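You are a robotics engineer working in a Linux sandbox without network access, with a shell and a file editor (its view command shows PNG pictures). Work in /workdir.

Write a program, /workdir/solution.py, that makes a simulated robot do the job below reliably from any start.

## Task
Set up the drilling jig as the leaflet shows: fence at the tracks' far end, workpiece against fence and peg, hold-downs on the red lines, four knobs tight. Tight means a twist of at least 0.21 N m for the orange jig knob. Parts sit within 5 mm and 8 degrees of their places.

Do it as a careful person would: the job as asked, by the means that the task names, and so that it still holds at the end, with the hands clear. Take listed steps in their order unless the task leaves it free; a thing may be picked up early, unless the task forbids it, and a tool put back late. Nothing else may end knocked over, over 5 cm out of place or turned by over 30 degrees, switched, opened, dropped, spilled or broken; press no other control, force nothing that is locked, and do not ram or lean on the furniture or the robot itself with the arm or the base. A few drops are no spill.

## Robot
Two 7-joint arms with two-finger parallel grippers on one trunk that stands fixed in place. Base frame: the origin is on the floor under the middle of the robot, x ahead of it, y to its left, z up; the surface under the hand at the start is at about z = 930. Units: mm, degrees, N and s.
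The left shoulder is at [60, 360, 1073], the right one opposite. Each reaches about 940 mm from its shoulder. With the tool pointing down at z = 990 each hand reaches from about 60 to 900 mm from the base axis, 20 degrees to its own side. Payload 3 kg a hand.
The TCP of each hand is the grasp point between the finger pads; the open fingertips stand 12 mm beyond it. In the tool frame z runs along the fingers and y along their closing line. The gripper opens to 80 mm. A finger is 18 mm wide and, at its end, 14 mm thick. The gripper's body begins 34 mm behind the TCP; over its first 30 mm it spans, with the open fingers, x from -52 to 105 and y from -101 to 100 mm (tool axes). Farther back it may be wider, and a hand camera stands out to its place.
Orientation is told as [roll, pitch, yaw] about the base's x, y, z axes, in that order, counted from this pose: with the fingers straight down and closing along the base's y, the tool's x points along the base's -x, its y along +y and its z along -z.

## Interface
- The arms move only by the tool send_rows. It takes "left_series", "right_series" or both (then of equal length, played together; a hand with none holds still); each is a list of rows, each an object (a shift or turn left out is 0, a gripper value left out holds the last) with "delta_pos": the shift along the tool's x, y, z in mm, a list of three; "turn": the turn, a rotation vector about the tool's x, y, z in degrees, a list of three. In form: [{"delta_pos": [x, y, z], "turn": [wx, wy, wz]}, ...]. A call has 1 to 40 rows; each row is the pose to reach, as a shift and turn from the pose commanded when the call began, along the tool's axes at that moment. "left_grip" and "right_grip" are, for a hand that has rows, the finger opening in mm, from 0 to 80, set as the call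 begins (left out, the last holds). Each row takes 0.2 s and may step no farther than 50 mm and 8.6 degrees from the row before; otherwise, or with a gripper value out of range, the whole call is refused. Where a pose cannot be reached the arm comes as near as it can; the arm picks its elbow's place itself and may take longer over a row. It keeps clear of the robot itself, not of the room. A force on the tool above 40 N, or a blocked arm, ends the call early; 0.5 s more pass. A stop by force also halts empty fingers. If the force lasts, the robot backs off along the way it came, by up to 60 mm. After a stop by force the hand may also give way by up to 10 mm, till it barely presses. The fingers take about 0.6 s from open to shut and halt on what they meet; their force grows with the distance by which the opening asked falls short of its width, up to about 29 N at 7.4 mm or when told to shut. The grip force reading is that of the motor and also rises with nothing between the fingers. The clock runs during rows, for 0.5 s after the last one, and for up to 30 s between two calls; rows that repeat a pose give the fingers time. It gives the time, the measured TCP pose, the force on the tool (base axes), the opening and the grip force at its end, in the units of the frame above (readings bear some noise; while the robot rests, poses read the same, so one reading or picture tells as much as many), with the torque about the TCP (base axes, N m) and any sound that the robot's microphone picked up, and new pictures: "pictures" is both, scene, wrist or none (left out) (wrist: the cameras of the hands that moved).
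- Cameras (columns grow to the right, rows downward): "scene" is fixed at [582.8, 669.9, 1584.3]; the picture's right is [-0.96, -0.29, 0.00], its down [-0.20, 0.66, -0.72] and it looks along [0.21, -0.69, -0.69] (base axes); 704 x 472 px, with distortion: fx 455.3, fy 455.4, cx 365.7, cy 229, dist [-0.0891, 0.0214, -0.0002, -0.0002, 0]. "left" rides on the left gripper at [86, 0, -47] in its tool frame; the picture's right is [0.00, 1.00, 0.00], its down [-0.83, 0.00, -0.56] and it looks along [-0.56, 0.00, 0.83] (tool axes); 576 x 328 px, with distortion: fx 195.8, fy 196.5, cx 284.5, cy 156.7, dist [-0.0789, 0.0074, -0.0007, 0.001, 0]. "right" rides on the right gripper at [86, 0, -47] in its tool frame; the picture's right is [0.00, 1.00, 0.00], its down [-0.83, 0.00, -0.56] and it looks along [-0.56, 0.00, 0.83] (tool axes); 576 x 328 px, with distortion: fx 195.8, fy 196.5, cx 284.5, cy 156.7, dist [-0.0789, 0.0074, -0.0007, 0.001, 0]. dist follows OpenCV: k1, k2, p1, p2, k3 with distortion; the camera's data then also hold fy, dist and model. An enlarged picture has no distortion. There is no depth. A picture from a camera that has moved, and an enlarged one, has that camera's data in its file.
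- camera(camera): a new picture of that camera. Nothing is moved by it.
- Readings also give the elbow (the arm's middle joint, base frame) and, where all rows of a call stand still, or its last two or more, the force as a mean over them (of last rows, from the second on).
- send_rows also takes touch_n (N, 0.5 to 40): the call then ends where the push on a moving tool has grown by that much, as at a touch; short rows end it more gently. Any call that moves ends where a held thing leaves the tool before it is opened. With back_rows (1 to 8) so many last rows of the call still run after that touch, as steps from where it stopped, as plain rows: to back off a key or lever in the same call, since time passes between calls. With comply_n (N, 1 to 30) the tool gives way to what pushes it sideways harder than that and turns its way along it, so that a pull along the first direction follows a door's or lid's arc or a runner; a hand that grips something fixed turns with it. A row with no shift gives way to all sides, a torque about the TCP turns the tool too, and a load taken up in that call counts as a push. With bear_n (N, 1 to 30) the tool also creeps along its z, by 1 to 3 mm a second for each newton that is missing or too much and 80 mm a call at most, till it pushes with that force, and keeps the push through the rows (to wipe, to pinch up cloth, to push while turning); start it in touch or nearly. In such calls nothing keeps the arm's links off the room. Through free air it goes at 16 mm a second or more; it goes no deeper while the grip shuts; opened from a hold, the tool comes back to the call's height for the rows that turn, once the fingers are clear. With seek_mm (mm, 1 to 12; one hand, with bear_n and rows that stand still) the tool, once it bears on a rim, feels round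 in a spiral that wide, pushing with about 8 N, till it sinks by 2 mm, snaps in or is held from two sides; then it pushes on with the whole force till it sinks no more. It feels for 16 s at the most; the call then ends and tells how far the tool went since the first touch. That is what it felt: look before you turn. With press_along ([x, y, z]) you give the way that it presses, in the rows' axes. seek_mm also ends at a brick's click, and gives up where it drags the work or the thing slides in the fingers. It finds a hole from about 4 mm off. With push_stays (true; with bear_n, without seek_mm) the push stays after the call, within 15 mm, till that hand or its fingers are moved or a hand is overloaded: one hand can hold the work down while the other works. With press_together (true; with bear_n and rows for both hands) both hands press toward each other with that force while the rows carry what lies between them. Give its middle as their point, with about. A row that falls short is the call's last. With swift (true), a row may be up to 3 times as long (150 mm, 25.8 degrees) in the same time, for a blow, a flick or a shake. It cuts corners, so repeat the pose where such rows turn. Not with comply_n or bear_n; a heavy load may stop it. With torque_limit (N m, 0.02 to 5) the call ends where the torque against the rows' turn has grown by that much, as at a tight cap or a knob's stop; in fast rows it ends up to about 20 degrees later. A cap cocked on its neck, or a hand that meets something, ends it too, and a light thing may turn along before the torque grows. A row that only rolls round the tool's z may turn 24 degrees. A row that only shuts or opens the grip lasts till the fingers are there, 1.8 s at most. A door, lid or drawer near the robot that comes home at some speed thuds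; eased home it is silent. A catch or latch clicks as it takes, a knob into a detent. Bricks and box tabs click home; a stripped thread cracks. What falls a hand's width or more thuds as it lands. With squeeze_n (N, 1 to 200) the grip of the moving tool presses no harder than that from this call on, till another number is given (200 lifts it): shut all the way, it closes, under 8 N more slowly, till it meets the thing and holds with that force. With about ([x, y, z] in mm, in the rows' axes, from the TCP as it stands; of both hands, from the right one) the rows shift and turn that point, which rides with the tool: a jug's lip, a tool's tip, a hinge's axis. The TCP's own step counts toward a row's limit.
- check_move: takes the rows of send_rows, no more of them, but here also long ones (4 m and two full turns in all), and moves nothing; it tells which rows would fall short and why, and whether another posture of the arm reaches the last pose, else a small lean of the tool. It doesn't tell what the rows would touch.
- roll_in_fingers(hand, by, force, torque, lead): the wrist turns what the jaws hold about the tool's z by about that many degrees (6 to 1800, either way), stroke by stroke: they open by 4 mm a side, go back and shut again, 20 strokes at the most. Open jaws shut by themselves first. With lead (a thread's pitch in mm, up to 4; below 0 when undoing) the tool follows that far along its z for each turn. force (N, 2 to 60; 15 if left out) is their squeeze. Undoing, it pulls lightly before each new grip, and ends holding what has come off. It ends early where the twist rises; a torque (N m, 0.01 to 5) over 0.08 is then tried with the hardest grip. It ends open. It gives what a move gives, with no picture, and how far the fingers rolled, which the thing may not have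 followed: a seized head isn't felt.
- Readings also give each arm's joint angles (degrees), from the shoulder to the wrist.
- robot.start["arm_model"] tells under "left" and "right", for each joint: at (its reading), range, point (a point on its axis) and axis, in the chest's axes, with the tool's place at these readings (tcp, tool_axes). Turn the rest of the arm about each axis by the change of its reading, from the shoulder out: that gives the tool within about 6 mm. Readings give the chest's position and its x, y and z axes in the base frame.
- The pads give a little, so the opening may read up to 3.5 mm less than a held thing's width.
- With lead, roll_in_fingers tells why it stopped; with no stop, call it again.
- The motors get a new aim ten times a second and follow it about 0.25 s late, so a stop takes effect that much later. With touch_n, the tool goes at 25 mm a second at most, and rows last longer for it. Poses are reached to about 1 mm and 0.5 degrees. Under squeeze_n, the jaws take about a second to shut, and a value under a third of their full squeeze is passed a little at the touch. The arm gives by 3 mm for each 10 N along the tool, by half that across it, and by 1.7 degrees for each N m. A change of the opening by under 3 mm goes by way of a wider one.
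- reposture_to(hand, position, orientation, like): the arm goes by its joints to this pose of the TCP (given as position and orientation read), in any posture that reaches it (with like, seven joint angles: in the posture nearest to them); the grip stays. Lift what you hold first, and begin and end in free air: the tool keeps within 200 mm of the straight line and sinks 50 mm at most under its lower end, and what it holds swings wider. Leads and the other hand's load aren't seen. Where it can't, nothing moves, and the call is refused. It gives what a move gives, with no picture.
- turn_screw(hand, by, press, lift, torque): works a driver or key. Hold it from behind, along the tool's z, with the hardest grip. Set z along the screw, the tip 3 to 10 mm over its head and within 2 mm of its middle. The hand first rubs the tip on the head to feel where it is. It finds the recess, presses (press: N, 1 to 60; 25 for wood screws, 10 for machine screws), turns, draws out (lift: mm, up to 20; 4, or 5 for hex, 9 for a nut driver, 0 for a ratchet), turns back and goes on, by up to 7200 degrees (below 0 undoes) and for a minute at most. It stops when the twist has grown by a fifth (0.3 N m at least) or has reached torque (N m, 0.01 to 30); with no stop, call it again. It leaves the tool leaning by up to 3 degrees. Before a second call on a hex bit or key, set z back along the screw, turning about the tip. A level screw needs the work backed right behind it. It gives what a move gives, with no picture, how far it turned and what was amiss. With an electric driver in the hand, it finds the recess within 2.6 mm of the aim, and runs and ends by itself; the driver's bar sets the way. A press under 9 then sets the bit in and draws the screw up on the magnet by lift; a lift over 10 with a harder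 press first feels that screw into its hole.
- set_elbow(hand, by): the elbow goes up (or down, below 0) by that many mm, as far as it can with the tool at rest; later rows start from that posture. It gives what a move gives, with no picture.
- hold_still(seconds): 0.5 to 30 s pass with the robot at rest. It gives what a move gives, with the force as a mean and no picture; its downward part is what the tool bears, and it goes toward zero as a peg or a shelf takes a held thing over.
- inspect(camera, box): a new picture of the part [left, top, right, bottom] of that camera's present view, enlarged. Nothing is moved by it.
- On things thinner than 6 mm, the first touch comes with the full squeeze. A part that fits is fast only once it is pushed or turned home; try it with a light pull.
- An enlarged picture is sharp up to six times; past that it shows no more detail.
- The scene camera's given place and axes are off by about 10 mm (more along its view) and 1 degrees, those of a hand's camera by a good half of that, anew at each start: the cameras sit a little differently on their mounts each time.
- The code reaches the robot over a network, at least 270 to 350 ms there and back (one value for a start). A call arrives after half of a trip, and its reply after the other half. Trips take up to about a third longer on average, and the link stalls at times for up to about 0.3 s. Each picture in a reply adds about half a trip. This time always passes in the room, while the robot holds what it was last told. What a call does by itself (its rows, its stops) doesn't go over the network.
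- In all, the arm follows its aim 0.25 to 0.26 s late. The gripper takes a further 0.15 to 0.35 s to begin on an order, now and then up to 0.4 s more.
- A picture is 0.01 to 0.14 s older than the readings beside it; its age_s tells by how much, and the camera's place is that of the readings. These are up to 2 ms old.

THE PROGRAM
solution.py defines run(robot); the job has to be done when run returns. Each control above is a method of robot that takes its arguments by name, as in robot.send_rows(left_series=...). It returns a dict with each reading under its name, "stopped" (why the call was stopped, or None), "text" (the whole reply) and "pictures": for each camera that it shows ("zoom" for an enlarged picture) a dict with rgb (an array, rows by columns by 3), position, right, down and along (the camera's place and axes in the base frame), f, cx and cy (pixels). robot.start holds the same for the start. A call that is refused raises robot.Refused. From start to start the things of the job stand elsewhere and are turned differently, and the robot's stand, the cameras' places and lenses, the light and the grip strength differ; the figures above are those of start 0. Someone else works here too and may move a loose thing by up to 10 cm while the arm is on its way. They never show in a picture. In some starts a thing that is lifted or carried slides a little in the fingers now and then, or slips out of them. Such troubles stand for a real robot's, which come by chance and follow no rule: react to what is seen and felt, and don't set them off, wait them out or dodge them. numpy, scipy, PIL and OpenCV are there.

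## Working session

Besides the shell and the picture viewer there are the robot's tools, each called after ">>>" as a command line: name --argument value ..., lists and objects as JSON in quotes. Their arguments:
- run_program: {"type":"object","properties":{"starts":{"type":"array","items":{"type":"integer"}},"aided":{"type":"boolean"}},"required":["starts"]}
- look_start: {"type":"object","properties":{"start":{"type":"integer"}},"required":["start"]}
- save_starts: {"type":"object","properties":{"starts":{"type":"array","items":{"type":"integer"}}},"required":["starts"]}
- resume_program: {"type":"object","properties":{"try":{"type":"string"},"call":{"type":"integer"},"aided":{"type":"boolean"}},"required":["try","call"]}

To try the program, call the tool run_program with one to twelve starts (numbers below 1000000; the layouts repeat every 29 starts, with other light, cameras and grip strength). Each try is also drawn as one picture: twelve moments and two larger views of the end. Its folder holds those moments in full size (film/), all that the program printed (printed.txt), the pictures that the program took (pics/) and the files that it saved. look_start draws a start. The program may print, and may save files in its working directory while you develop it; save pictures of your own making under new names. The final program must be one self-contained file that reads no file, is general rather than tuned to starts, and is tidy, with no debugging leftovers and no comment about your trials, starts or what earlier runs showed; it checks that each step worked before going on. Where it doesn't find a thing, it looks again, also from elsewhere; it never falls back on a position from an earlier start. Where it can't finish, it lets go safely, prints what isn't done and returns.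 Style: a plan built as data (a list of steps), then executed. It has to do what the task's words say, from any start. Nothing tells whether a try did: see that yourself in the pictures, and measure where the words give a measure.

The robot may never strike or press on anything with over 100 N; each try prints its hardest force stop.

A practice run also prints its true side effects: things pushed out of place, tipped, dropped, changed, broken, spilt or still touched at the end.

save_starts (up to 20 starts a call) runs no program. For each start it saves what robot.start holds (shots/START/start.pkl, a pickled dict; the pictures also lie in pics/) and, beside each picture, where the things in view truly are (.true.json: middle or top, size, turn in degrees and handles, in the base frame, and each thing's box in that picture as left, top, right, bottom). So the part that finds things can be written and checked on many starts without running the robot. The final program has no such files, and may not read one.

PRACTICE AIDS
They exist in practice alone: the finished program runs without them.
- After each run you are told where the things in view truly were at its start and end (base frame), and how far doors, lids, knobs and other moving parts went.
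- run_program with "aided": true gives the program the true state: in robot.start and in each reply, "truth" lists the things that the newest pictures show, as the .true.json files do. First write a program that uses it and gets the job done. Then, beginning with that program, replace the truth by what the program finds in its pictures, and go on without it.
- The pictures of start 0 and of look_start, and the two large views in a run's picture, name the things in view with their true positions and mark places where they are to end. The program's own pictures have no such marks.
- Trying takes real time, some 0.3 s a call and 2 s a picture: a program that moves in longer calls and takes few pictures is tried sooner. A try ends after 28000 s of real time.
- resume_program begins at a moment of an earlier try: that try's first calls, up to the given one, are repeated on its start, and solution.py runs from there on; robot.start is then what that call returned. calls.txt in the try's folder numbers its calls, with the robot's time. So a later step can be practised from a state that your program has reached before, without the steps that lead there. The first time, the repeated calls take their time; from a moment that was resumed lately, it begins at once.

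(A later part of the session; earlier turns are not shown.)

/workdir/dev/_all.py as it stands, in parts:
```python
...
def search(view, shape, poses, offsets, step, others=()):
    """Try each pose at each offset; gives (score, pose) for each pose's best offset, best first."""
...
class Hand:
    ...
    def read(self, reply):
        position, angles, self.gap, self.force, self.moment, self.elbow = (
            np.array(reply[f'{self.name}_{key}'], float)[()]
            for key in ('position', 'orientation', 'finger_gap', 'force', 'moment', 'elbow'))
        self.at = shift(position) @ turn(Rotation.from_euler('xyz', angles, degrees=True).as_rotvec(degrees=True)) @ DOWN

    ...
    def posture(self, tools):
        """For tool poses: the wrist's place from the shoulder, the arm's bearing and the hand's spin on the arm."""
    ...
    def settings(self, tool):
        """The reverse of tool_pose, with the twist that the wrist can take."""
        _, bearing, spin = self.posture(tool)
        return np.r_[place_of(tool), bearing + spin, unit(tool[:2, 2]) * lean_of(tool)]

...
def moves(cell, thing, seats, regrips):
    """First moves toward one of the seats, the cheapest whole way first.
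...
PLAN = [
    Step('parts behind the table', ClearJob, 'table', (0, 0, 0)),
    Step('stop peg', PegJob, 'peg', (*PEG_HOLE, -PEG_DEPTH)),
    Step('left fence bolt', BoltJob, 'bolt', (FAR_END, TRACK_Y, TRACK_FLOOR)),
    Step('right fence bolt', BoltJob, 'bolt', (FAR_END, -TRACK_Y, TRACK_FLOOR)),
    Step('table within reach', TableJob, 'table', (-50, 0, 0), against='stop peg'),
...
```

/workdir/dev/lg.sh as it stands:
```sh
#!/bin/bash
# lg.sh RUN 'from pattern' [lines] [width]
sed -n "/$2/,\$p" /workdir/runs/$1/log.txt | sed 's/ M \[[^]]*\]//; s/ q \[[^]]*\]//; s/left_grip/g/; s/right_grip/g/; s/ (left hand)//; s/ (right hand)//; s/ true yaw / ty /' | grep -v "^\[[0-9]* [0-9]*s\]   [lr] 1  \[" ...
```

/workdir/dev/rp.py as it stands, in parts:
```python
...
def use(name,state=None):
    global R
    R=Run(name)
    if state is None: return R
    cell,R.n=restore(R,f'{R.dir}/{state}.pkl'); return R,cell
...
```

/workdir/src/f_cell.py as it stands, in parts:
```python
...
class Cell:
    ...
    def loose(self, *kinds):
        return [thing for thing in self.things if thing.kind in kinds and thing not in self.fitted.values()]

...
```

```bash
cd /workdir; dev/lg.sh 022_start49 'STEP 6' 45 330; echo; cat dev/rp.py | head -60; cat dev/t14.py
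```

```text
[178 376s] === STEP 6 fence
[179 382s]   r 12 {'g': 80.0} [773.0, 32.1, 1072.6] [-0.2, 14.9, -179.8] F [-0.2, 0.8, -0.5] g 80.0  
[181 382s] refit 181 [710.3 -60.1 960. ] yaw 0.0 tilt 0.0 ERR [ 0.3 -0.1 -0. ] ty -90.0 tilt 0
[181 382s] measure True bolt 180 0.76 [795.   40.1 991.4] yaw 177.5 tilt 0.0 ERR [ 0.   0.1 -0.6] ty 90.0 tilt 0 rel [ 84.8  100.14 -10.55]
[182 386s]   r 9 {'g': 80.0} [775.0, -166.6, 1070.6] [-0.3, 14.9, -179.8] F [-0.3, -0.2, 0.7] g 80.0  
[183 388s]    set_elbow right [775.6, -165.8, 1070.9] [268.8, -305.9, 1313.1] [13, 27, 4, 85, -7, 54, -161] None clock: 388.2 left_position: [399.3, 419.6, 1121.5] left_orientation: [0.2, 0.1, 0.2] left_force: [-1
[185 388s] refit 185 [710.1 -59.6 960. ] yaw 0.1 tilt 0.0 ERR [ 0.1  0.4 -0. ] ty -90.0 tilt 0
[185 388s] measure True bolt 184 0.73 [ 795.  -159.7  991.4] yaw -0.6 tilt 0.0 ERR [ 0.   0.3 -0.6] ty 90.0 tilt 0 rel [  84.74 -100.2   -10.55]
[186 393s]   r 12 {'g': 80.0} [708.2, 135.5, 1056.9] [0.1, 14.7, -150.1] F [-0.2, 0.2, 0.1] g 80.0  
[187 393s] locate fence [187] 0.67 [715.3 146.8 958. ] yaw 89.9 tilt 0.0 ERR [ 0.3 -0.2  0. ] ty 0.0 tilt 0
[187 393s] locate fence [187, 43] 0.64 [715.4 147.1 958. ] yaw 89.9 tilt 0.0 ERR [0.4 0.1 0. ] ty 0.0 tilt 0
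[189 393s] relocate True fence 0.67 [714.8 146.8 958. ] yaw 90.0 tilt 0.0 ERR [-0.2 -0.2  0. ] ty 0.0 tilt 0
[190 393s]   check right hand would fall short: row 5, 6 (row 5: joint 7 at its end (1 is at the shoulder); short by 5.0 mm and 90.0 degrees; another posture of the arm reaches the last pose)
[191 393s]   check right hand would fall short: row 5, 6 (row 5: joint 7 at its end (1 is at the shoulder); short by 5.0 mm and 91.0 degrees; another posture of the arm reaches the last pose)
[192 393s]   check right hand would fall short: row 5, 6 (row 5: joint 7 at its end (1 is at the shoulder); short by 5.0 mm and 87.0 degrees; another posture of the arm reaches the last pose)
[193 393s]   check right hand would fall short: row 5, 6 (row 5: joint 7 at its end (1 is at the shoulder); short by 5.0 mm and 90.0 degrees; another posture of the arm reaches the last pose)
[194 393s]   check right hand would fall short: row 5, 6 (row 5: joint 7 at its end (1 is at the shoulder); short by 5.0 mm and 91.0 degrees; another posture of the arm reaches the last pose)
[195 393s]   check right hand would fall short: row 5, 6 (row 5: joint 7 at its end (1 is at the shoulder); short by 5.0 mm and 87.0 degrees; another posture of the arm reaches the last pose)
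[195 393s] TROUBLE no hand gets at it
[196 400s]   r 7 {'g': 80.0} [777.1, 23.7, 1069.0] [0.0, 14.8, -150.0] F [-0.1, 0.3, -0.1] g 80.0  
[198 400s] refit 198 [710.4 -60.2 960. ] yaw 0.0 tilt 0.0 ERR [ 0.4 -0.2 -0. ] ty -90.0 tilt 0
[198 400s] measure True bolt 197 0.72 [795.   39.6 991.4] yaw 177.3 tilt 0.0 ERR [ 0.  -0.4 -0.6] ty 90.0 tilt 0 rel [ 84.69  99.77 -10.55]
[199 404s]   r 9 {'g': 80.0} [773.1, -168.2, 1072.2] [0.2, 15.0, 180.0] F [-0.2, -0.5, 0.1] g 80.0  
[201 404s] refit 201 [710.  -60.5 960. ] yaw 0.0 tilt 0.0 ERR [-0.  -0.5 -0. ] ty -90.0 tilt 0
[201 404s] measure True bolt 200 0.69 [ 794.8 -160.5  991.4] yaw -1.5 tilt 0.0 ERR [-0.2 -0.5 -0.6] ty 90.0 tilt 0 rel [ 84.82 -99.95 -10.55]
[202 409s]   r 12 {'g': 80.0} [706.7, 132.8, 1057.1] [-0.1, 15.0, -150.2] F [-0.1, 0.2, -0.2] g 80.0  
[203 409s] locate fence [203] 0.73 [715.5 146.9 958. ] yaw 89.9 tilt 0.0 ERR [ 0.5 -0.1  0. ] ty 0.0 tilt 0
[203 409s] locate fence [203, 187] 0.70 [715.4 146.8 958. ] yaw 89.9 tilt 0.0 ERR [ 0.4 -0.2  0. ] ty 0.0 tilt 0
[205 409s] relocate True fence 0.73 [715.1 147.  958. ] yaw 90.0 tilt 0.0 ERR [ 0.1 -0.   0. ] ty 0.0 tilt 0
[206 409s]   check right hand would fall short: row 5, 6 (row 5: joint 7 at its end (1 is at the shoulder); short by 5.0 mm and 90.0 degrees; another posture of the arm reaches the last pose)
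[207 409s]   check right hand would fall short: row 5, 6 (row 5: joint 7 at its end (1 is at the shoulder); short by 5.0 mm and 91.0 degrees; another posture of the arm reaches the last pose)
[208 409s]   check right hand would fall short: row 5, 6 (row 5: joint 7 at its end (1 is at the shoulder); short by 5.0 mm and 90.0 degrees; another posture of the arm reaches the last pose)
[209 409s]   check right hand would fall short: row 5, 6 (row 5: joint 7 at its end (1 is at the shoulder); short by 5.0 mm and 91.0 degrees; another posture of the arm reaches the last pose)
[210 409s]   check right hand would fall short: row 5, 6 (row 5: joint 7 at its end (1 is at the shoulder); short by 5.0 mm and 87.0 degrees; another posture of the arm reaches the last pose)
[211 409s]   check right hand would fall short: row 5, 6 (row 5: joint 7 at its end (1 is at the shoulder); short by 5.0 mm and 87.0 degrees; another posture of the arm reaches the last pose)
[211 409s] TROUBLE no hand gets at it
[212 415s]   l 4  [399.1, 419.3, 1121.5] [0.2, 0.1, 0.2] F [0.0, 0.2, -0.2] g 80.1  
[213 423s]   r 32  [398.3, -421.3, 1122.2] [-0.1, 0.3, -0.2] F [0.6, -0.4, 0.0] g 80.0  
[214 424s]    reposture_to left [399.8, 420.4, 1120.3] [-76.9, 373.2, 1368.2] [-1, -39, -8, 147, -5, 72, -5] None clock: 423.7 left_position: [399.8, 420.4, 1120.3] left_orientation: [0.2, 0.1, 0.2] left_force: [0.
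[215 425s]    reposture_to right [400.1, -420.1, 1120.0] [-73.3, -349.4, 1368.0] [-7, -39, -3, 147, -2, 71, -8] None clock: 424.7 left_position: [399.7, 420.3, 1120.2] left_orientation: [0.2, 0.1, 0.2] left_force: [-0
[216 429s]   l 17 {'g': 80.0} [516.7, -22.0, 1135.0] [0.0, -0.1, -0.2] F [0.3, 0.1, 0.0] g 80.1  
[217 429s] table [710.5 -60.1 960. ] yaw 0.1 tilt 0.0 ERR [ 0.5 -0.1 -0. ] ty -90.0 tilt 0
[218 436s]   l 24 {'g': 80.0} [774.8, 27.6, 1074.0] [0.2, 14.7, -150.2] F [-0.7, 1.2, 0.1] g 80.1  
[220 436s] refit 220 [709.8 -59.8 960. ] yaw -0.1 tilt 0.0 ERR [-0.2  0.2 -0. ] ty -90.0 tilt 0
[220 436s] measure True bolt 219 0.76 [794.6  39.7 991.4] yaw 175.3 tilt 0.0 ERR [-0.4 -0.3 -0.6] ty 90.0 tilt 0 rel [ 84.69  99.63 -10.55]

"""Offline access to a recorded run."""
import sys,glob,pickle,os,numpy as np
from PIL import Image
src=''.join(open(f).read() for f in sorted(glob.glob('/workdir/src/[a-z]_*.py')))+open('/workdir/dev/hooks.py').read()
open('/workdir/dev/_all.py','w').write(src)
exec(compile(src,'/workdir/dev/_all.py','exec'))
class Run:
    class Refused(Exception): pass
    def __init__(s,name):
        s.dir=f'/workdir/runs/{name}'; f=open(s.dir+'/replies.pkl','rb'); s.calls=[]
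        while True:
            try: s.calls.append(pickle.load(f))
            except EOFError: break
        s.start=s.calls[0][2]; s.n0=s.start.get('n0',0); z=sorted(glob.glob(s.dir+'/pics/*_zoom.png'),key=lambda f:int(os.path.basename(f).split('_')[0]))
        ins=[i for i,c in enumerate(s.calls) if c[0]=='inspect' and not isinstance(c[2],str)]
        s.files=dict(zip(ins,z)) if not s.n0 else dict(zip(ins[::-1],z[::-1])); s.n=s.n0; s.clock=0; s.truth=[]; s.quiet=False
    def reply(s,n):
        i=n-s.n0; name,k,r=s.calls[i]
        if i in s.files: r=dict(r,pictures=dict(zoom=dict(r['pictures']['zoom'],rgb=np.array(Image.open(s.files[i]).convert('RGB')))))
        return name,k,r
    def rgb(s,n): return s.reply(n)[2]['pictures']['zoom']['rgb']
    def truth_at(s,n):
        for i in range(n-s.n0,-1,-1):
            r=s.calls[i][2]
            if isinstance(r,dict) and 'truth' in r: return r['truth']['things'] if isinstance(r['truth'],dict) else r['truth']
        return []
    def view(s,n,cell):
        name,k,r=s.reply(n); h=[h for h in cell.hands.values() if h.name==k['camera']][0]
        for i in range(n-s.n0,-1,-1):
            if isinstance(s.calls[i][2],dict) and h.name+'_position' in s.calls[i][2]: h.read(s.calls[i][2]); break
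        v=View(r['pictures']['zoom'],h); v.n=n; v.rgb=r['pictures']['zoom']['rgb']; v.box=k['box']; s.truth=s.truth_at(n); return v
    def say(s,*a):
        if not s.quiet: print(f'[{s.n}]',*a)
    def __getattr__(s,name):
        if name.startswith('__'): raise AttributeError(name)
        def call(**k):
            s.n+=1; nm,kk,r=s.reply(s.n); assert nm==name,(s.n,nm,name)
            if isinstance(r,str): raise s.Refused(r)
            s.truth=s.truth_at(s.n); return r
        return call
def use(name,state=None):
    global R
    R=Run(name)
    if state is None: return R
    cell,R.n=restore(R,f'{R.dir}/{state}.pkl'); return R,cell
def draw(v,items,k=1,others=(),text=''):
    im=cv2.resize((v.light-12).astype(np.uint8),None,fx=k,fy=k,interpolation=cv2.INTER_CUBIC)
    for sh,p in items:
        o=v.outline(sh,p,others)
        for u,w,t in zip(o.pixels,o.weight,o.tones): cv2.circle(im,tuple((((u+.5)*k-.5)*16).round().astype(int).tolist()),16,(0,255,0) if t else (255,255,0),-1,cv2.LINE_AA,4)
    cv2.putText(im,text,(4,16),0,.55,(255,0,255),2)
    return im
def mont(ims,cols,out='/workdir/pics/a.png',k=1):
    ims=[cv2.resize(i,None,fx=k,fy=k,interpolation=cv2.INTER_AREA) if k!=1 else i for i in ims]
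    w=max(i.shape[1] for i in ims); h=max(i.shape[0] for i in ims); M=np.zeros((h*((len(ims)+cols-1)//cols),w*cols,3),np.uint8)
    for j,i in enumerate(ims): M[j//cols*h:j//cols*h+i.shape[0],j%cols*w:j%cols*w+i.shape[1]]=i if i.ndim==3 else i[...,None]
    Image.fromarray(M).save(out)
if __name__=='__main__':
    r=Run(sys.argv[1]); ims=[]
    for n in sys.argv[3:]:
"""plan offline: all steps with ideal placement"""
import rp,sys,time
from rp import *
def desc(m,cell):
    return f"{m.hand.name[0]}{m.cost:.0f} L{lean_of(m.start@m.grip):.0f}>{lean_of(m.goal@m.grip):.0f}"+('' if m.final else f" stage(T{np.degrees(np.arccos(np.clip(m.goal[2,2],-1,1))):.0f})")
def fake_push(cell, thing, point, way, travel, to_stop=False, twists=(0,90,180,270)):
    r=pusher(cell,thing,point,way,travel,twists)
    o.append(f'push({travel:.0f} h{heading(way):.0f} '+(f'{r[0].name[0]} L{lean_of(r[1]):.0f})' if r else 'NOROOM)'))
    if r: thing.pose=shift(travel*way)@thing.pose
    return bool(r)
rp.push=fake_push
def fake_take(cell,thing,seats,regrips,guess):
    o.append(f'ASIDE {thing.kind} '+desc(guess,cell)); guess.hand.load=thing; return guess
rp.take=fake_take; rp.comes_up=lambda *a:True
def fake_down(cell,hand,goal): hand.load.pose=goal; hand.load=None
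rp.set_down=fake_down
Cell.relocate=lambda *a,**k:True; Cell.measure=lambda *a,**k:True
for n in sys.argv[1:]:
    r,cell=use(n,'state0'); r.quiet=True; out=[]; t0=time.time()
    for step in PLAN:
        job=step.job(cell,step); o=[]
        if step.job is ClearJob:
            job.do(); o and out.append('clear: '+', '.join(o)); continue
        if step.kind=='table':
            if job.is_needed():
                peg=cell.fitted['stop peg']; off=(apply(cell.board[1], np.array([(*PEG_HOLE, 0)]) + step.place)[0]-place_of(peg.pose))*(1,1,0); goal=shift(off)@peg.pose
                strains = np.array([[hand.strain(goal @ handling('peg').tools) for hand in cell.hands.values()]])
                m=moves(cell,peg,lambda g:([goal],strains),0); out.append('table: '+(desc(m[0],cell) if m else 'FAIL'))
                cell.move_table(shift(off)@turn(7*Z*-np.sign(off[0]),place_of(peg.pose))@cell.table)
            continue
        try:
            thing,m=job.choose()
            for k in range(6):
                o.append(desc(m,cell)); thing.pose=m.goal
                if m.final: break
                m=moves(cell,thing,job.seats,3)[0]
            job.adopt(thing)
            if step.kind=='bolt': thing.pose=cell.table@shift(-90,*step.place[1:])
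            if step.kind=='knob': thing.pose=shift(6.3*Z)@thing.pose; h,t,s=job.best_stroke(); o.append(f'turn {h.name[0]}{s} L{lean_of(t):.0f}')
            else: job.finish()
        except (Trouble,IndexError) as e:
            o.append('FAIL '+str(e)); thing=cell.fitted.get(step.name) or (cell.loose(step.kind) or [Thing(step.kind,None,[],1)])[0]
        thing.pose=job.target; cell.fitted[step.name]=thing
        out.append(step.kind[:2]+':'+','.join(o))
    print(n,round(time.time()-t0),'|'.join(out).replace(' L0>0','').replace(' L0',''),flush=True)
```

```bash
cd /workdir/dev; cat > t30.py <<'E'
import rp,sys
from rp import *
r,cell=use('022_start49','state6'); r.quiet=True
step=PLAN[6]; job=step.job(cell,step)
th=cell.loose('fence')[0]
h=cell.hands[-1]; h.read(r.calls[186][2]); h.aim=h.at
ms=moves(cell,th,job.seats,3)
for m in ms:
    print(m.hand.name,round(m.cost,1),m.final,m.hand.settings(m.start@m.grip),m.hand.settings(m.goal@m.grip), m.hand.posture(m.start@m.grip)[1:], m.hand.posture(m.goal@m.grip)[1:])
print(h.settings(h.aim))
for row in r.calls[190][1]['right_series']: print(np.array(row['delta_pos']),np.array(row['turn']))
print(r.calls[190][2]['text'])
print(r.calls[186][2]['text'])
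E
python3 t30.py
```

```text
right 3.2 True [684.88 147.43 966.85  -0.01  10.     0.  ] [ 794.85  -90.85 1002.92   90.27   -0.06    9.99] (np.float64(85.74828633190441), np.float64(-85.75439571584151)) (np.float64(62.60347125087627), np.float64(27.66984100355978))
right 4.4 True [694.88 147.43 966.85  -0.01  10.     0.  ] [ 794.8   -80.85 1002.92   90.27   -0.06    9.99] (np.float64(85.27179205997622), np.float64(-85.27790144391332)) (np.float64(63.30993455274895), np.float64(26.963377701687108))
right 4.8 True [684.18 147.43 970.79  -0.01  10.     0.  ] [ 794.86  -91.54 1006.86   90.27   -0.06    9.99] (np.float64(85.7817244180377), np.float64(-85.7878338019748)) (np.float64(62.55419955298673), np.float64(27.71911270144932))
right 6.1 True [694.18 147.43 970.79  -0.01  10.     0.  ] [ 794.81  -81.54 1006.86   90.27   -0.06    9.99] (np.float64(85.30458544533533), np.float64(-85.31069482927244)) (np.float64(63.26104716990305), np.float64(27.012265084533))
right 7.7 True [674.88 147.43 966.85  -0.01  10.     0.  ] [ 794.9  -100.85 1002.93   90.27   -0.06    9.99] (np.float64(86.23415790090809), np.float64(-86.24026728484519)) (np.float64(61.89153028452197), np.float64(28.3817819699141))
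right 9.4 True [674.18 147.43 970.79  -0.01  10.     0.  ] [ 794.9  -101.54 1006.86   90.27   -0.06    9.99] (np.float64(86.26825502225597), np.float64(-86.27436440619307)) (np.float64(61.841884996214546), np.float64(28.431427258221504))
[ 708.2   135.5  1056.9   209.89   12.79    7.24]
[-7.77 -4.22 16.18] [-1.41 -0.85 41.86]
[-15.55  -8.45  32.36] [-3.46 -0.61 83.7 ]
[-23.32 -12.67  48.55] [ -5.83   1.13 125.49]
[-31.1  -16.89  64.73] [ -8.01   5.   167.19]
[-38.87 -21.12  80.91] [   6.57   -8.71 -150.38]
[-45.11 109.12  60.63] [-11.43  -4.19 164.76]
[-51.34 239.36  40.35] [ -5.27 -15.1  120.42]
right hand would fall short: row 5, 6 (row 5: joint 7 at its end (1 is at the shoulder); short by 5.0 mm and 90.0 degrees; another posture of the arm reaches the last pose)
clock: 393.0
left_position: [399.1, 419.7, 1121.5]
left_orientation: [0.2, 0.1, 0.2]
left_force: [0.1, -0.5, 0.1]
left_moment: [0.0, 0.01, 0.02]
left_finger_gap: 80.1
left_grip_force: 0.1
left_joint angles: [-3.6, -39.1, -5.2, 147.1, -3.7, 71.9, -6.3]
left_elbow: [-76.5, 358.0, 1369.2]
right_position: [708.2, 135.5, 1056.9]
right_orientation: [0.1, 14.7, -150.1]
right_force: [-0.2, 0.2, 0.1]
right_moment: [-0.03, 0.05, 0.01]
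right_finger_gap: 80.0
right_grip_force: 0.1
right_joint angles: [29.9, 47.3, 14.4, 54.7, -14.2, 64.7, -166.9]
right_elbow: [296.0, -198.3, 1230.9]
right joints allow a turn about the tool's z of: [300.0, -40.0]
chest position: [-0.2, 0.3, 1073.0]
chest axes: [[1.0, 0.0001, 0.0], [-0.0001, 1.0, 0.0], [0.0, 0.0, 1.0]]
```

```bash
cd /workdir; dev/lg.sh 022_start35 'STEP 11' 75 230 | tail -52; grep -a "^\[43[3-9]\|^\[44[0-2]" runs/022_start35/log.txt | grep -ao "^\[[0-9]*\|q \[[^]]*\]" | tr '\n' ' '
```

```text
[416 927s]   l 1 {'g': 0.0} [703.1, 464.0, 945.7] [-0.2, -1.3, -96.3] F [-0.5, 0.7, -0.5] g 6.2  
[417 928s]   l 4 {'touch_n': 9} [703.0, 464.2, 951.8] [-0.2, -1.3, -96.3] F [-0.4, -0.2, -0.4] g 6.2  
[418 932s]   l 16  [647.0, 42.0, 1005.0] [0.1, -1.3, -30.4] F [0.3, -0.4, -0.5] g 6.2  
[418 932s] load before bolt [646.4  42.4 997.6] yaw -29.9 tilt 101.0 ERR [ 0.4 -0.6  0.6] ty 58.0 tilt 101
[419 932s] load bolt slid [-0.15  0.29 -0.18  0.02 -0.06  2.28] [646.4  42.  997.8] yaw -41.8 tilt 100.9 ERR [ 0.4 -1.  -0.2] ty 59.0 tilt 101
[420 935s]   l 3  [647.7, 42.8, 996.8] [2.2, -1.6, -29.4] F [-0.3, 0.4, 0.0] g 6.2  
[424 940s]   l 7 {'touch_n': 2.5} [649.2, 42.9, 994.3] [2.3, -1.1, -29.4] F [0.4, -0.5, -0.4] g 6.2 stopped in row 5: TOUCH 
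[424 940s] lower left 1.1
[425 941s]   l 1 {'g': 19.2} [649.1, 42.9, 994.3] [2.3, -1.1, -29.4] F [-0.2, -0.7, -0.5] g 19.2  
[425 941s] released
[426 948s]   l 2  [649.0, 43.4, 1028.2] [2.2, -1.1, -29.4] F [0.6, 0.3, -0.5] g 19.2  
[427 953s]   l 22 {'g': 80.0} [623.6, 42.8, 1044.9] [0.3, 15.2, -179.9] F [1.2, -0.1, 0.7] g 79.9  
[428 953s] locate bolt [428] 0.70 [648.4  42.9 986.3] yaw -30.7 tilt 101.0 ERR [ 0.4 -0.1  0.3] ty 59.0 tilt 101
[428 953s] relocate True bolt 0.70 [648.4  42.9 986.3] yaw -30.7 tilt 101.0 ERR [ 0.4 -0.1  0.3] ty 59.0 tilt 101
[429 953s] PICK bolt left cost 35.0 lean 51>50 final False tcp [-9.73  0.   24.63]
[430 964s]   l 10 {'g': 19.8} [646.4, 43.9, 1026.8] [0.2, 51.1, 149.3] F [1.0, 0.1, 0.0] g 19.7  
[431 964s] confirm bolt [648.2  42.7 986.3] yaw -30.5 tilt 101.0 ERR [ 0.2 -0.3  0.3] ty 59.0 tilt 101
[432 967s]   l 8 {'touch_n': 5} [646.2, 44.5, 996.4] [0.2, 51.1, 149.4] F [0.2, -1.0, -0.2] g 19.7  
[433 968s]   l 1 {'g': 0.0} [646.2, 44.5, 996.2] [0.2, 51.1, 149.4] F [-0.2, -0.7, 0.0] g 6.3  
[434 970s]   l 5 {'touch_n': 9} [646.3, 44.5, 1001.8] [0.2, 51.1, 149.4] F [-0.5, 0.4, -0.2] g 6.3  
[434 970s] load before bolt [648.5  43.1 991.9] yaw -31.4 tilt 101.0 ERR [ 0.5  0.1 -0.1] ty 59.0 tilt 101
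[435 970s] load bolt slid [-0.03 -0.3   0.1  -0.01 -0.06 -1.36] [648.6  43.4 991.9] yaw -24.3 tilt 100.9 ERR [ 0.6  0.4 -0.1] ty 59.0 tilt 101
[436 975s]   l 23  [634.2, 45.3, 1006.0] [-45.9, -17.3, 45.6] F [-7.3, -0.4, 2.1] g 6.5  
[436 975s] TROUBLE the left hand did not get there: out of reach
[437 976s]   l 5 {'touch_n': 9} [634.8, 45.2, 1009.0] [-46.5, -17.2, 45.8] F [0.3, -0.5, 1.1] g 6.6 stopped in row 3: TOUCH 
[438 979s]   l 1 {'g': 14.6} [635.6, 45.2, 1007.7] [-46.3, -17.0, 45.7] F [-0.2, 0.4, 0.7] g 14.0  
[438 979s] released
[439 981s]   l 4  [635.5, 44.8, 1068.6] [-46.4, -17.0, 45.8] F [0.3, -0.2, 0.2] g 14.0  
[440 982s]   l 9 {'g': 80.0} [627.0, 28.3, 1059.8] [-36.8, -11.7, 41.9] F [0.3, -0.2, 0.5] g 79.4  
[440 982s] TROUBLE the left hand did not get there: out of reach
[441 984s]   l 17  [615.0, 47.4, 1060.4] [-35.5, -12.6, 40.3] F [0.5, 1.0, -0.2] g 79.4  
[441 984s] TROUBLE the left hand did not get there: out of reach
[442 986s]   l 10 {'g': 80.0} [614.4, 46.5, 1059.7] [-35.5, -12.5, 40.3] F [0.0, 0.8, -1.1] g 79.4  
[442 986s] TROUBLE the left hand did not get there: out of reach
[443 987s]   l 16  [602.6, 66.1, 1060.7] [-33.9, -13.1, 38.6] F [-0.2, 0.0, 0.1] g 79.4  
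[443 987s] TROUBLE the left hand did not get there: out of reach
[444 989s]   l 9 {'g': 80.0} [602.1, 65.5, 1059.6] [-33.9, -13.1, 38.6] F [0.3, 1.1, 0.2] g 79.4  
[444 989s] TROUBLE the left hand did not get there: out of reach
[445 990s]   l 15  [595.6, 75.6, 1059.7] [-33.3, -13.5, 37.5] F [0.3, 0.9, 0.3] g 79.4  
[445 990s] TROUBLE the left hand did not get there: out of reach
[446 992s]   l 9 {'g': 80.0} [594.9, 74.5, 1058.9] [-33.3, -13.5, 37.5] F [0.1, -0.8, 1.0] g 79.4  
[446 992s] TROUBLE the left hand did not get there: out of reach
[446 992s] TROUBLE right clamp bolt failed 8 times
[446 992s] Traceback (most recent call last):
  File "solution.py", line 2061, in run
    persist(cell, PLAN[k].name, PLAN[k].job(cell, PLAN[k]).do); dump(cell, f'state{k+1}.pkl'); done.append((k + 1, R.n))
    ~~~~~~~^^^^^^^^^^^^^^^^^^^^^^^^^^^^^^^^^^^^^^^^^^^^^^^^^^^
  File "solution.py", line 1932, in persist
    raise Trouble(f'{name} failed {ATTEMPTS} times')
<run_path>.Trouble: right clamp bolt failed 8 times

[446 992s] DONE [(1, 73), (2, 94), (3, 141), (4, 172), (5, 172), (6, 172), (7, 201), (8, 303), (9, 372), (10, 372), (11, 405)]
[433 q [51, 23, -33, 125, -45, -24, -134] [434 q [50, 22, -32, 125, -46, -23, -134] [434 [435 [436 q [75, 34, -65, 117, -74, -31, -206] [436 [437 q [75, 34, -65, 118, -72, -31, -207] [438 q [75, 34, -65, 117, -73, -31, -207] [438 [439 q [70, 24, -59, 107, -105, -26, -180] [440 q [38, 25, -14, 85, -163, -33, -125] [440 [441 q [37, 22, -13, 90, -164, -32, -128] [441 [442 q [37, 22, -13, 90, -164, -33, -128] [442 
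```

```bash
cd /workdir/dev; cat > t31.py <<'E'
import rp,sys
from rp import *
r=use('022_start35')
for n in (430,436,440,441,443):
    c=r.calls[n]; print(n,c[2]['text'].split('clock')[0][:400], c[2]['left_joint angles'], c[2]['left_elbow'], [l for l in c[2]['text'].split('\n') if 'allow' in l])
m=r.start['arm_model']['left']
print([ (j['range']) for j in (m['joints'] if 'joints' in m else m)])
print(m)
E
python3 t31.py
```

```text
430  [44.5, 18.2, -27.2, 123.5, -52.6, -18.8, -130.1] [207.8, 270.8, 1348.9] ["left joints allow a turn about the tool's z of: [110.0, -360.0]"]
436  [74.8, 33.9, -64.8, 117.3, -73.5, -30.8, -206.5] [185.3, 180.2, 1315.6] ["left joints allow a turn about the tool's z of: [0.0, -360.0]"]
440  [38.4, 25.2, -13.9, 84.9, -163.2, -33.0, -125.3] [232.8, 245.7, 1325.0] ["left joints allow a turn about the tool's z of: [80.0, -250.0]"]
441  [37.1, 21.9, -13.3, 89.7, -163.6, -32.5, -128.3] [227.7, 260.0, 1336.9] ["left joints allow a turn about the tool's z of: [80.0, -250.0]"]
443  [35.7, 19.0, -12.7, 93.7, -163.9, -32.8, -131.3] [217.1, 270.8, 1348.3] ["left joints allow a turn about the tool's z of: [70.0, -250.0]"]
  File "/workdir/dev/t31.py", line 7, in <module>
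    print([ (j['range']) for j in (m['joints'] if 'joints' in m else m)])
             ~^^^^^^^^^
TypeError: string indices must be integers, not 'str'
```

```bash
cd /workdir/dev; cat > t31.py <<'E'
import rp,sys
from rp import *
r=use('022_start35')
m=r.start['arm_model']['left']
for k,v in m.items(): print(k,v)
E
python3 t31.py; cd ..; for d in runs/020_* runs/022_*; do python3 - $d <<'E'
import sys,re
d=sys.argv[1]; last=None; out=[]
for l in open(d+'/log.txt',errors='ignore'):
    if 'PICK' in l: last=l.strip()[:75]; 
    m=re.search(r'^\[(\d+).*?\] +([lr]) \d+.*?(\[[-\d., ]+\]) (\[[-\d., ]+\]) F.* q (\[[^]]*\])',l)
    if m:
        q=eval(m[5])
        if q[5]<12 or abs(q[4])>110:
            if last: out.append('\n  '+last); last=None; pq=None
            if pq is None or max(abs(a-b) for a,b in zip(q,pq))>15: out.append(f'{m[1]}{m[2]}{q[4:]}'); pq=q
if out: print(d,' '.join(out)[:900])
E
done
```

```text
at [13.36, -22.37, 8.06, 108.57, 3.06, 93.59, 21.01]
range [[-164.0, 164.0], [-99.0, 99.0], [-164.0, 164.0], [6.0, 174.0], [-164.0, 164.0], [-33.0, 179.0], [-209.0, 119.0]]
point [[60.0, 360.0, 0.0], [60.0, 360.0, 0.0], [-57.0, 387.8, 292.2], [13.8, 359.1, 323.3], [365.2, 219.4, 429.6], [365.2, 219.4, 429.6], [447.3, 187.8, 322.6]]
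axis [[0.0, 0.0, -1.0], [0.231, 0.973, 0.0], [0.3702, -0.0879, -0.9248], [0.3549, 0.9334, 0.0534], [-0.9317, 0.3579, -0.0626], [0.3586, 0.9335, 0.0001], [0.0, -0.0001, 1.0]]
slides [False, False, False, False, False, False, False]
tcp [447.3, 187.8, 222.6]
tool_axes [[-1.0, 0.0, 0.0], [0.0, 1.0, 0.0001], [0.0, 0.0001, -1.0]]
runs/022_start29 
  [593 1277s] PICK hold right cost 16.8 lean 60>30 final True tcp [19.5  0.   594r[12, -26, -10]
runs/022_start33 
  [541 1194s] PICK hold left cost 31.0 lean 60>46 final False tcp [ 7.5   0.  544l[-113, 45, 119]
runs/022_start35 
  [429 953s] PICK bolt left cost 35.0 lean 51>50 final False tcp [-9.73  0.   430l[-53, -19, -130] 436l[-74, -31, -206] 439l[-105, -26, -180] 440l[-163, -33, -125]
runs/022_start37 
  [605 1320s] PICK hold left cost 34.8 lean 51>56 final False tcp [ 8.5   0.  618l[-111, 32, 119] 
  [721 1605s] PICK knob right cost 62.2 lean 50>40 final False tcp [-3.3   0. 722r[-125, 17, -46] 729r[-37, 5, 42]
runs/022_start39 
  [97 200s] PICK bolt left cost 33.8 lean 47>50 final False tcp [ 0.    9.73  105l[-122, -3, 111] 111l[-120, 2, 103] 
  [639 1373s] PICK hold left cost 61.9 lean 51>40 final False tcp [17.3   9.2 640l[45, -2, -208] 
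  [673 1457s] PICK hold right cost 32.6 lean 50>56 final False tcp [ 5.93  0. 675r[-81, 1, 76] 677r[-97, 1, 93]
runs/022_start42 
  [908 1979s] PICK knob right cost 7.3 lean 30>30 final True tcp [-3.03  1.75 911r[13, 9, -10]
runs/022_start44 
  [94 203s] PICK peg left cost 19.0 lean 50>40 final True tcp [-9.29  0.   39 95l[40, -17, -42] 101l[18, -3, -73] 
  [112 264s] PICK peg right cost 31.8 lean 40>50 final False tcp [-9.73  0.   118r[-96, 0, 92]
runs/022_start45 
  [270 558s] PICK knob right cost 5.8 lean 30>30 final True tcp [-1.3   0.75  271r[9, 7, -15] 
  [526 1128s] PICK bolt left cost 36.0 lean 51>50 final False tcp [-9.73  0.  532l[118, -6, -120]
runs/022_start56 
  [571 1322s] PICK knob right cost 63.1 lean 50>40 final False tcp [-3.3   0. 572r[-73, 3, 91] 
  [587 1372s] PICK knob left cost 30.7 lean 60>30 final False tcp [-3.5   0.  588l[-122, 4, -39]
```

```bash
cd /workdir; dev/lg.sh 022_start44 'STEP 2' 120 200 | grep -v "^\[[0-9]* [0-9]*s\] refit" | cut -c1-170 | head -75
```

```text
[146 341s] === STEP 2 left fence bolt
[147 344s]   l 9 {'g': 80.0} [580.1, 116.0, 1050.2] [0.1, 14.8, -59.7] F [-0.5, -0.3, 0.8] g 80.1  
[149 352s]   l 14  [398.2, 420.9, 1118.9] [-0.4, 0.1, 0.1] F [0.2, 0.2, -0.6] g 80.1  
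[150 358s]   r 21 {'g': 80.0} [512.5, 67.0, 1004.1] [-0.2, 15.1, 131.5] F [-0.1, -0.5, -0.1] g 79.8  
[151 359s]    set_elbow right [512.6, 66.7, 1004.4] [213.5, -271.6, 1346.0] [15, 21, 35, 105, -30, 63, -67] None clock: 359.3 left_position: [398.3, 420.9, 1118.9] left_o
[152 359s] locate bolt [152] 0.76 [529.6  46.2 954.1] yaw 71.6 tilt 0.0 ERR [-0.4  0.2 -0.9] ty 161.0 tilt 0
[152 359s] locate bolt [152, 57] 0.66 [529.4  46.2 954.1] yaw 72.2 tilt 0.0 ERR [-0.6  0.2 -0.9] ty 161.0 tilt 0
[152 359s] relocate True bolt 0.76 [529.4  46.2 954.1] yaw 72.2 tilt 0.0 ERR [-0.6  0.2 -0.9] ty 161.0 tilt 0
[153 359s] PICK bolt right cost 0.0 lean 0>0 final True tcp [-0. -0. 39.]
[154 364s]   r 6 {'g': 19.8} [529.6, 45.6, 999.2] [-0.1, -0.2, 132.1] F [0.3, -0.7, -0.2] g 20.0  
[155 364s] confirm bolt [529.7  46.  954.1] yaw 71.9 tilt 0.0 ERR [-0.3  0.  -0.9] ty 161.0 tilt 0
[156 367s]   r 8 {'touch_n': 5} [529.5, 45.7, 970.5] [-0.1, -0.2, 131.6] F [-0.5, -0.3, 0.9] g 20.0  
[158 369s]   r 1 {'g': 0.0} [529.7, 45.7, 968.9] [0.4, -0.2, 132.1] F [0.2, 0.3, 0.7] g 6.8  
[159 371s]   r 4 {'touch_n': 9} [529.5, 46.2, 975.0] [0.4, -0.2, 132.1] F [-0.3, 0.9, -0.2] g 6.8  
[160 374s]   r 13  [560.5, 112.1, 1008.0] [-0.2, 0.1, 80.9] F [-0.8, 0.4, 0.8] g 0.0 stopped in row 11: the held thing left the tool 
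[160 374s] TROUBLE the bolt slipped out of the fingers
[161 376s]   r 1 {'g': 13.0} [560.8, 110.7, 1006.8] [-0.1, 0.1, 81.0] F [0.5, -0.3, -1.1] g 13.0  
[161 376s] released
[162 377s]   r 2  [560.2, 110.2, 1039.3] [-0.1, 0.1, 81.0] F [-0.1, -0.2, -0.5] g 13.0  
[163 379s]   r 3 {'g': 80.0} [565.8, 135.8, 1053.2] [0.0, 15.0, 80.8] F [0.4, -0.3, 0.2] g 80.1  
[166 385s]   r 20 {'g': 80.0} [535.6, 103.1, 1054.0] [0.0, 14.9, -159.2] F [0.6, -0.8, 0.3] g 80.1  
[168 385s] measure False bolt [] 0.17 [559.5 111.8 991.4] yaw 20.8 tilt 0.0 ERR [15.5 35.8 36.4] ty 122.0 tilt 0 rel [-150.4    72.4   -10.59]
[169 388s]   r 5 {'g': 80.0} [595.2, 129.4, 1053.6] [0.0, 14.8, -159.2] F [0.4, 0.4, -0.4] g 80.1  
[170 390s]    set_elbow right [595.0, 129.5, 1054.3] [229.5, -230.6, 1324.9] [32, 26, 14, 90, -15, 52, -149] None clock: 389.6 left_position: [398.1, 420.9, 1119.0] left_
[173 398s]   r 32 {'g': 80.0} [631.5, 137.9, 1058.6] [-0.1, 0.0, -9.2] F [-0.6, 0.2, -0.2] g 80.1  
[175 398s] measure True bolt 174 0.45 [625.5 142.7 991.5] yaw 1.2 tilt 0.1 ERR [81.5 66.7 36.5] ty 122.0 tilt 0 rel [-84.96 102.5  -10.5 ]
[175 398s] PUSH bolt [ 1. -0. -0.] 170.5
[176 405s]   r 21  [399.9, -419.0, 1121.4] [0.0, 0.0, 0.0] F [1.0, -1.2, -0.4] g 80.1  
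[177 406s]    set_elbow right [399.6, -418.5, 1121.3] [-82.6, -418.3, 1362.6] [13, -41, -19, 147, -13, 73, 2] None clock: 406.0 left_position: [398.2, 421.0, 1119.0] left
[178 411s]   l 16 {'g': 0.0} [600.5, 146.6, 1018.0] [14.6, 0.1, 0.3] F [-0.5, -0.5, -0.3] g 0.2  
[179 413s]   l 4 {'touch_n': 4} [601.6, 146.0, 1005.8] [14.6, 0.1, 0.2] F [0.1, -0.1, 0.5] g 0.2  
[181 423s]   l 40 {'touch_n': 5} [759.1, 146.0, 1006.3] [15.1, 0.2, -0.1] F [-0.1, 0.8, -0.4] g 0.2  
[182 424s]   l 5 {'touch_n': 5} [778.4, 147.8, 1006.5] [15.1, 0.2, -0.1] F [-0.6, 0.0, 0.2] g 0.2  
[183 429s]   l 14 {'touch_n': 3} [785.2, 147.3, 1005.6] [15.1, 0.2, -0.1] F [0.1, -0.2, -0.1] g 0.2  
[184 430s]   l 2  [781.0, 148.1, 1009.6] [15.2, 0.2, -0.1] F [1.1, 1.0, 0.0] g 0.2  
[185 432s]   l 2  [781.1, 147.0, 1042.5] [15.1, 0.2, -0.1] F [0.0, -0.1, 0.0] g 0.2  
[186 436s]   l 18 {'g': 80.0} [782.9, 124.4, 1077.6] [-0.2, 15.0, -119.9] F [0.6, 0.9, 0.3] g 79.8  
[189 444s]   l 32 {'g': 80.0} [802.9, 169.1, 1077.4] [0.0, 14.9, 90.4] F [0.2, -0.4, 0.0] g 79.8  
[191 444s] measure False bolt [] 0.38 [798.1 142.3 991.4] yaw 1.5 tilt 0.1 ERR [ 135.1 -182.7   24.4] ty -156.0 tilt 0 rel [ 88.31 102.5  -10.5 ]
[192 448s]   l 8 {'g': 80.0} [635.0, 159.8, 1078.9] [0.0, 15.2, 60.4] F [-0.2, 0.1, 0.6] g 79.8  
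[195 456s]   l 32 {'g': 80.0} [594.9, 131.2, 1079.0] [-0.2, 14.9, -149.5] F [0.0, -0.6, -0.7] g 79.8  
[197 456s] measure False bolt [] 0.42 [620.2 139.7 991.5] yaw 0.0 tilt 0.1 ERR [76.2 63.7 36.5] ty 122.0 tilt 0 rel [-90.  100.  -10.5]
[198 459s]   l 5 {'g': 80.0} [657.4, 131.5, 1077.7] [-0.3, 14.9, -149.4] F [-0.4, 0.6, -0.1] g 79.8  
[200 459s] measure True bolt 199 0.48 [656.2 138.  991.5] yaw 0.4 tilt 0.1 ERR [112.2  62.   36.5] ty 122.0 tilt 0 rel [-53.97  98.04 -10.51]
[200 459s] PUSH bolt [ 1.  0. -0.] 139.5
[201 467s]   l 25 {'g': 0.0} [632.1, 140.0, 1015.4] [15.4, -9.7, -1.0] F [-0.1, -0.1, 0.4] g 0.0  
[202 469s]   l 4 {'touch_n': 4} [631.7, 139.5, 1002.6] [15.3, -9.6, -1.0] F [-0.8, -0.1, 0.1] g 0.0  
[205 479s]   l 37 {'touch_n': 5} [777.1, 137.7, 1000.5] [15.2, -9.7, -1.3] F [-1.3, -0.4, 0.0] g 0.0  
[206 483s]   l 14 {'touch_n': 3} [784.5, 138.1, 1002.8] [15.2, -9.8, -1.3] F [0.3, 0.1, 0.0] g 0.0  
[207 484s]   l 2  [779.2, 138.1, 1006.3] [15.2, -9.8, -1.3] F [-0.4, 1.0, 0.4] g 0.0  
[208 485s]   l 2  [779.5, 138.7, 1041.9] [15.1, -9.8, -1.3] F [0.6, 0.6, 0.0] g 0.0  
[209 490s]   l 18 {'g': 80.0} [783.3, 119.2, 1077.4] [0.2, 15.0, -119.8] F [-0.3, -0.1, 0.4] g 79.5  
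[212 498s]   l 32 {'g': 80.0} [804.1, 162.2, 1077.3] [0.3, 15.0, 90.2] F [0.1, 0.0, -0.7] g 79.5  
[214 498s] measure False bolt [] 0.39 [799.3 137.8 991.4] yaw 0.4 tilt 0.1 ERR [ 136.3 -187.2   24.4] ty -156.0 tilt 0 rel [ 89.48  98.04 -10.51]
[215 502s]   l 8 {'g': 80.0} [633.5, 160.2, 1077.4] [-0.3, 15.0, 60.2] F [0.6, 0.3, 1.3] g 79.5  
[218 510s]   l 32 {'g': 80.0} [595.1, 129.6, 1078.0] [0.0, 15.2, -149.8] F [0.2, 0.4, -0.3] g 79.5  
[220 510s] measure True bolt 219 0.43 [640.8 137.6 991.5] yaw -0.0 tilt 0.1 ERR [96.8 61.6 36.5] ty 122.0 tilt 0 rel [-69.14  97.89 -10.5 ]
[220 510s] PUSH bolt [ 1. -0. -0.] 154.6
[221 518s]   l 25 {'g': 0.0} [616.8, 136.9, 1014.2] [15.1, -9.9, -1.5] F [-0.2, 0.0, 0.8] g 0.1  
[222 520s]   l 4 {'touch_n': 4} [616.6, 136.7, 1002.2] [15.1, -9.9, -1.5] F [-0.4, 0.0, 0.1] g 0.1  
[223 529s]   l 40 {'touch_n': 5} [776.7, 138.2, 1002.8] [15.1, -9.8, -1.5] F [0.0, -0.4, 0.2] g 0.1  
[224 532s]   l 15 {'touch_n': 3} [783.1, 138.4, 1002.3] [15.1, -9.9, -1.5] F [0.4, -0.7, -0.3] g 0.1  
[225 534s]   l 2  [779.4, 138.8, 1005.8] [15.1, -9.9, -1.5] F [0.7, -0.4, 0.3] g 0.1  
[226 535s]   l 2  [780.6, 138.3, 1042.3] [15.1, -10.0, -1.0] F [0.6, 0.1, 0.1] g 0.1  
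[227 539s]   l 18 {'g': 80.0} [782.1, 119.8, 1077.8] [-0.2, 15.0, -119.9] F [-0.2, 0.2, 0.2] g 79.9  
[230 548s]   l 32 {'g': 80.0} [802.1, 163.9, 1077.3] [0.0, 15.1, 90.4] F [0.5, -0.9, 0.6] g 79.9  
[232 548s] measure False bolt [] 0.41 [797.9 137.5 991.4] yaw 0.2 tilt 0.1 ERR [ 134.9 -187.5   24.4] ty -156.0 tilt 0 rel [ 88.29  97.89 -10.5 ]
[233 551s]   l 8 {'g': 80.0} [634.8, 158.9, 1077.4] [-0.1, 15.0, 60.5] F [0.1, -0.6, -0.2] g 79.9  
[236 560s]   l 32 {'g': 80.0} [596.4, 130.1, 1078.0] [-0.1, 15.0, -149.5] F [0.1, 0.0, -0.4] g 79.9  
[238 560s] measure False bolt [] 0.41 [620.2 139.2 991.5] yaw -0.0 tilt 0.1 ERR [76.2 63.2 36.5] ty 122.0 tilt 0 rel [-90.  100.  -10.5]
[239 563s]   l 5 {'g': 80.0} [656.4, 131.2, 1076.8] [-0.1, 15.0, -149.4] F [0.5, -0.3, -0.1] g 79.9  
[241 563s] measure True bolt 240 0.46 [655.7 137.8 991.5] yaw 0.6 tilt 0.1 ERR [111.7  61.8  36.5] ty 122.0 tilt 0 rel [-54.6   98.05 -10.51]
[241 563s] PUSH bolt [ 1.  0. -0.] 140.1
[242 571s]   l 25 {'g': 0.0} [631.9, 138.5, 1013.7] [15.2, -9.9, -1.1] F [0.1, 0.4, -0.1] g 0.0  
[243 572s]   l 5 {'touch_n': 4} [632.5, 138.1, 1003.0] [15.1, -9.9, -1.1] F [0.2, 0.4, -0.7] g 0.0  
```

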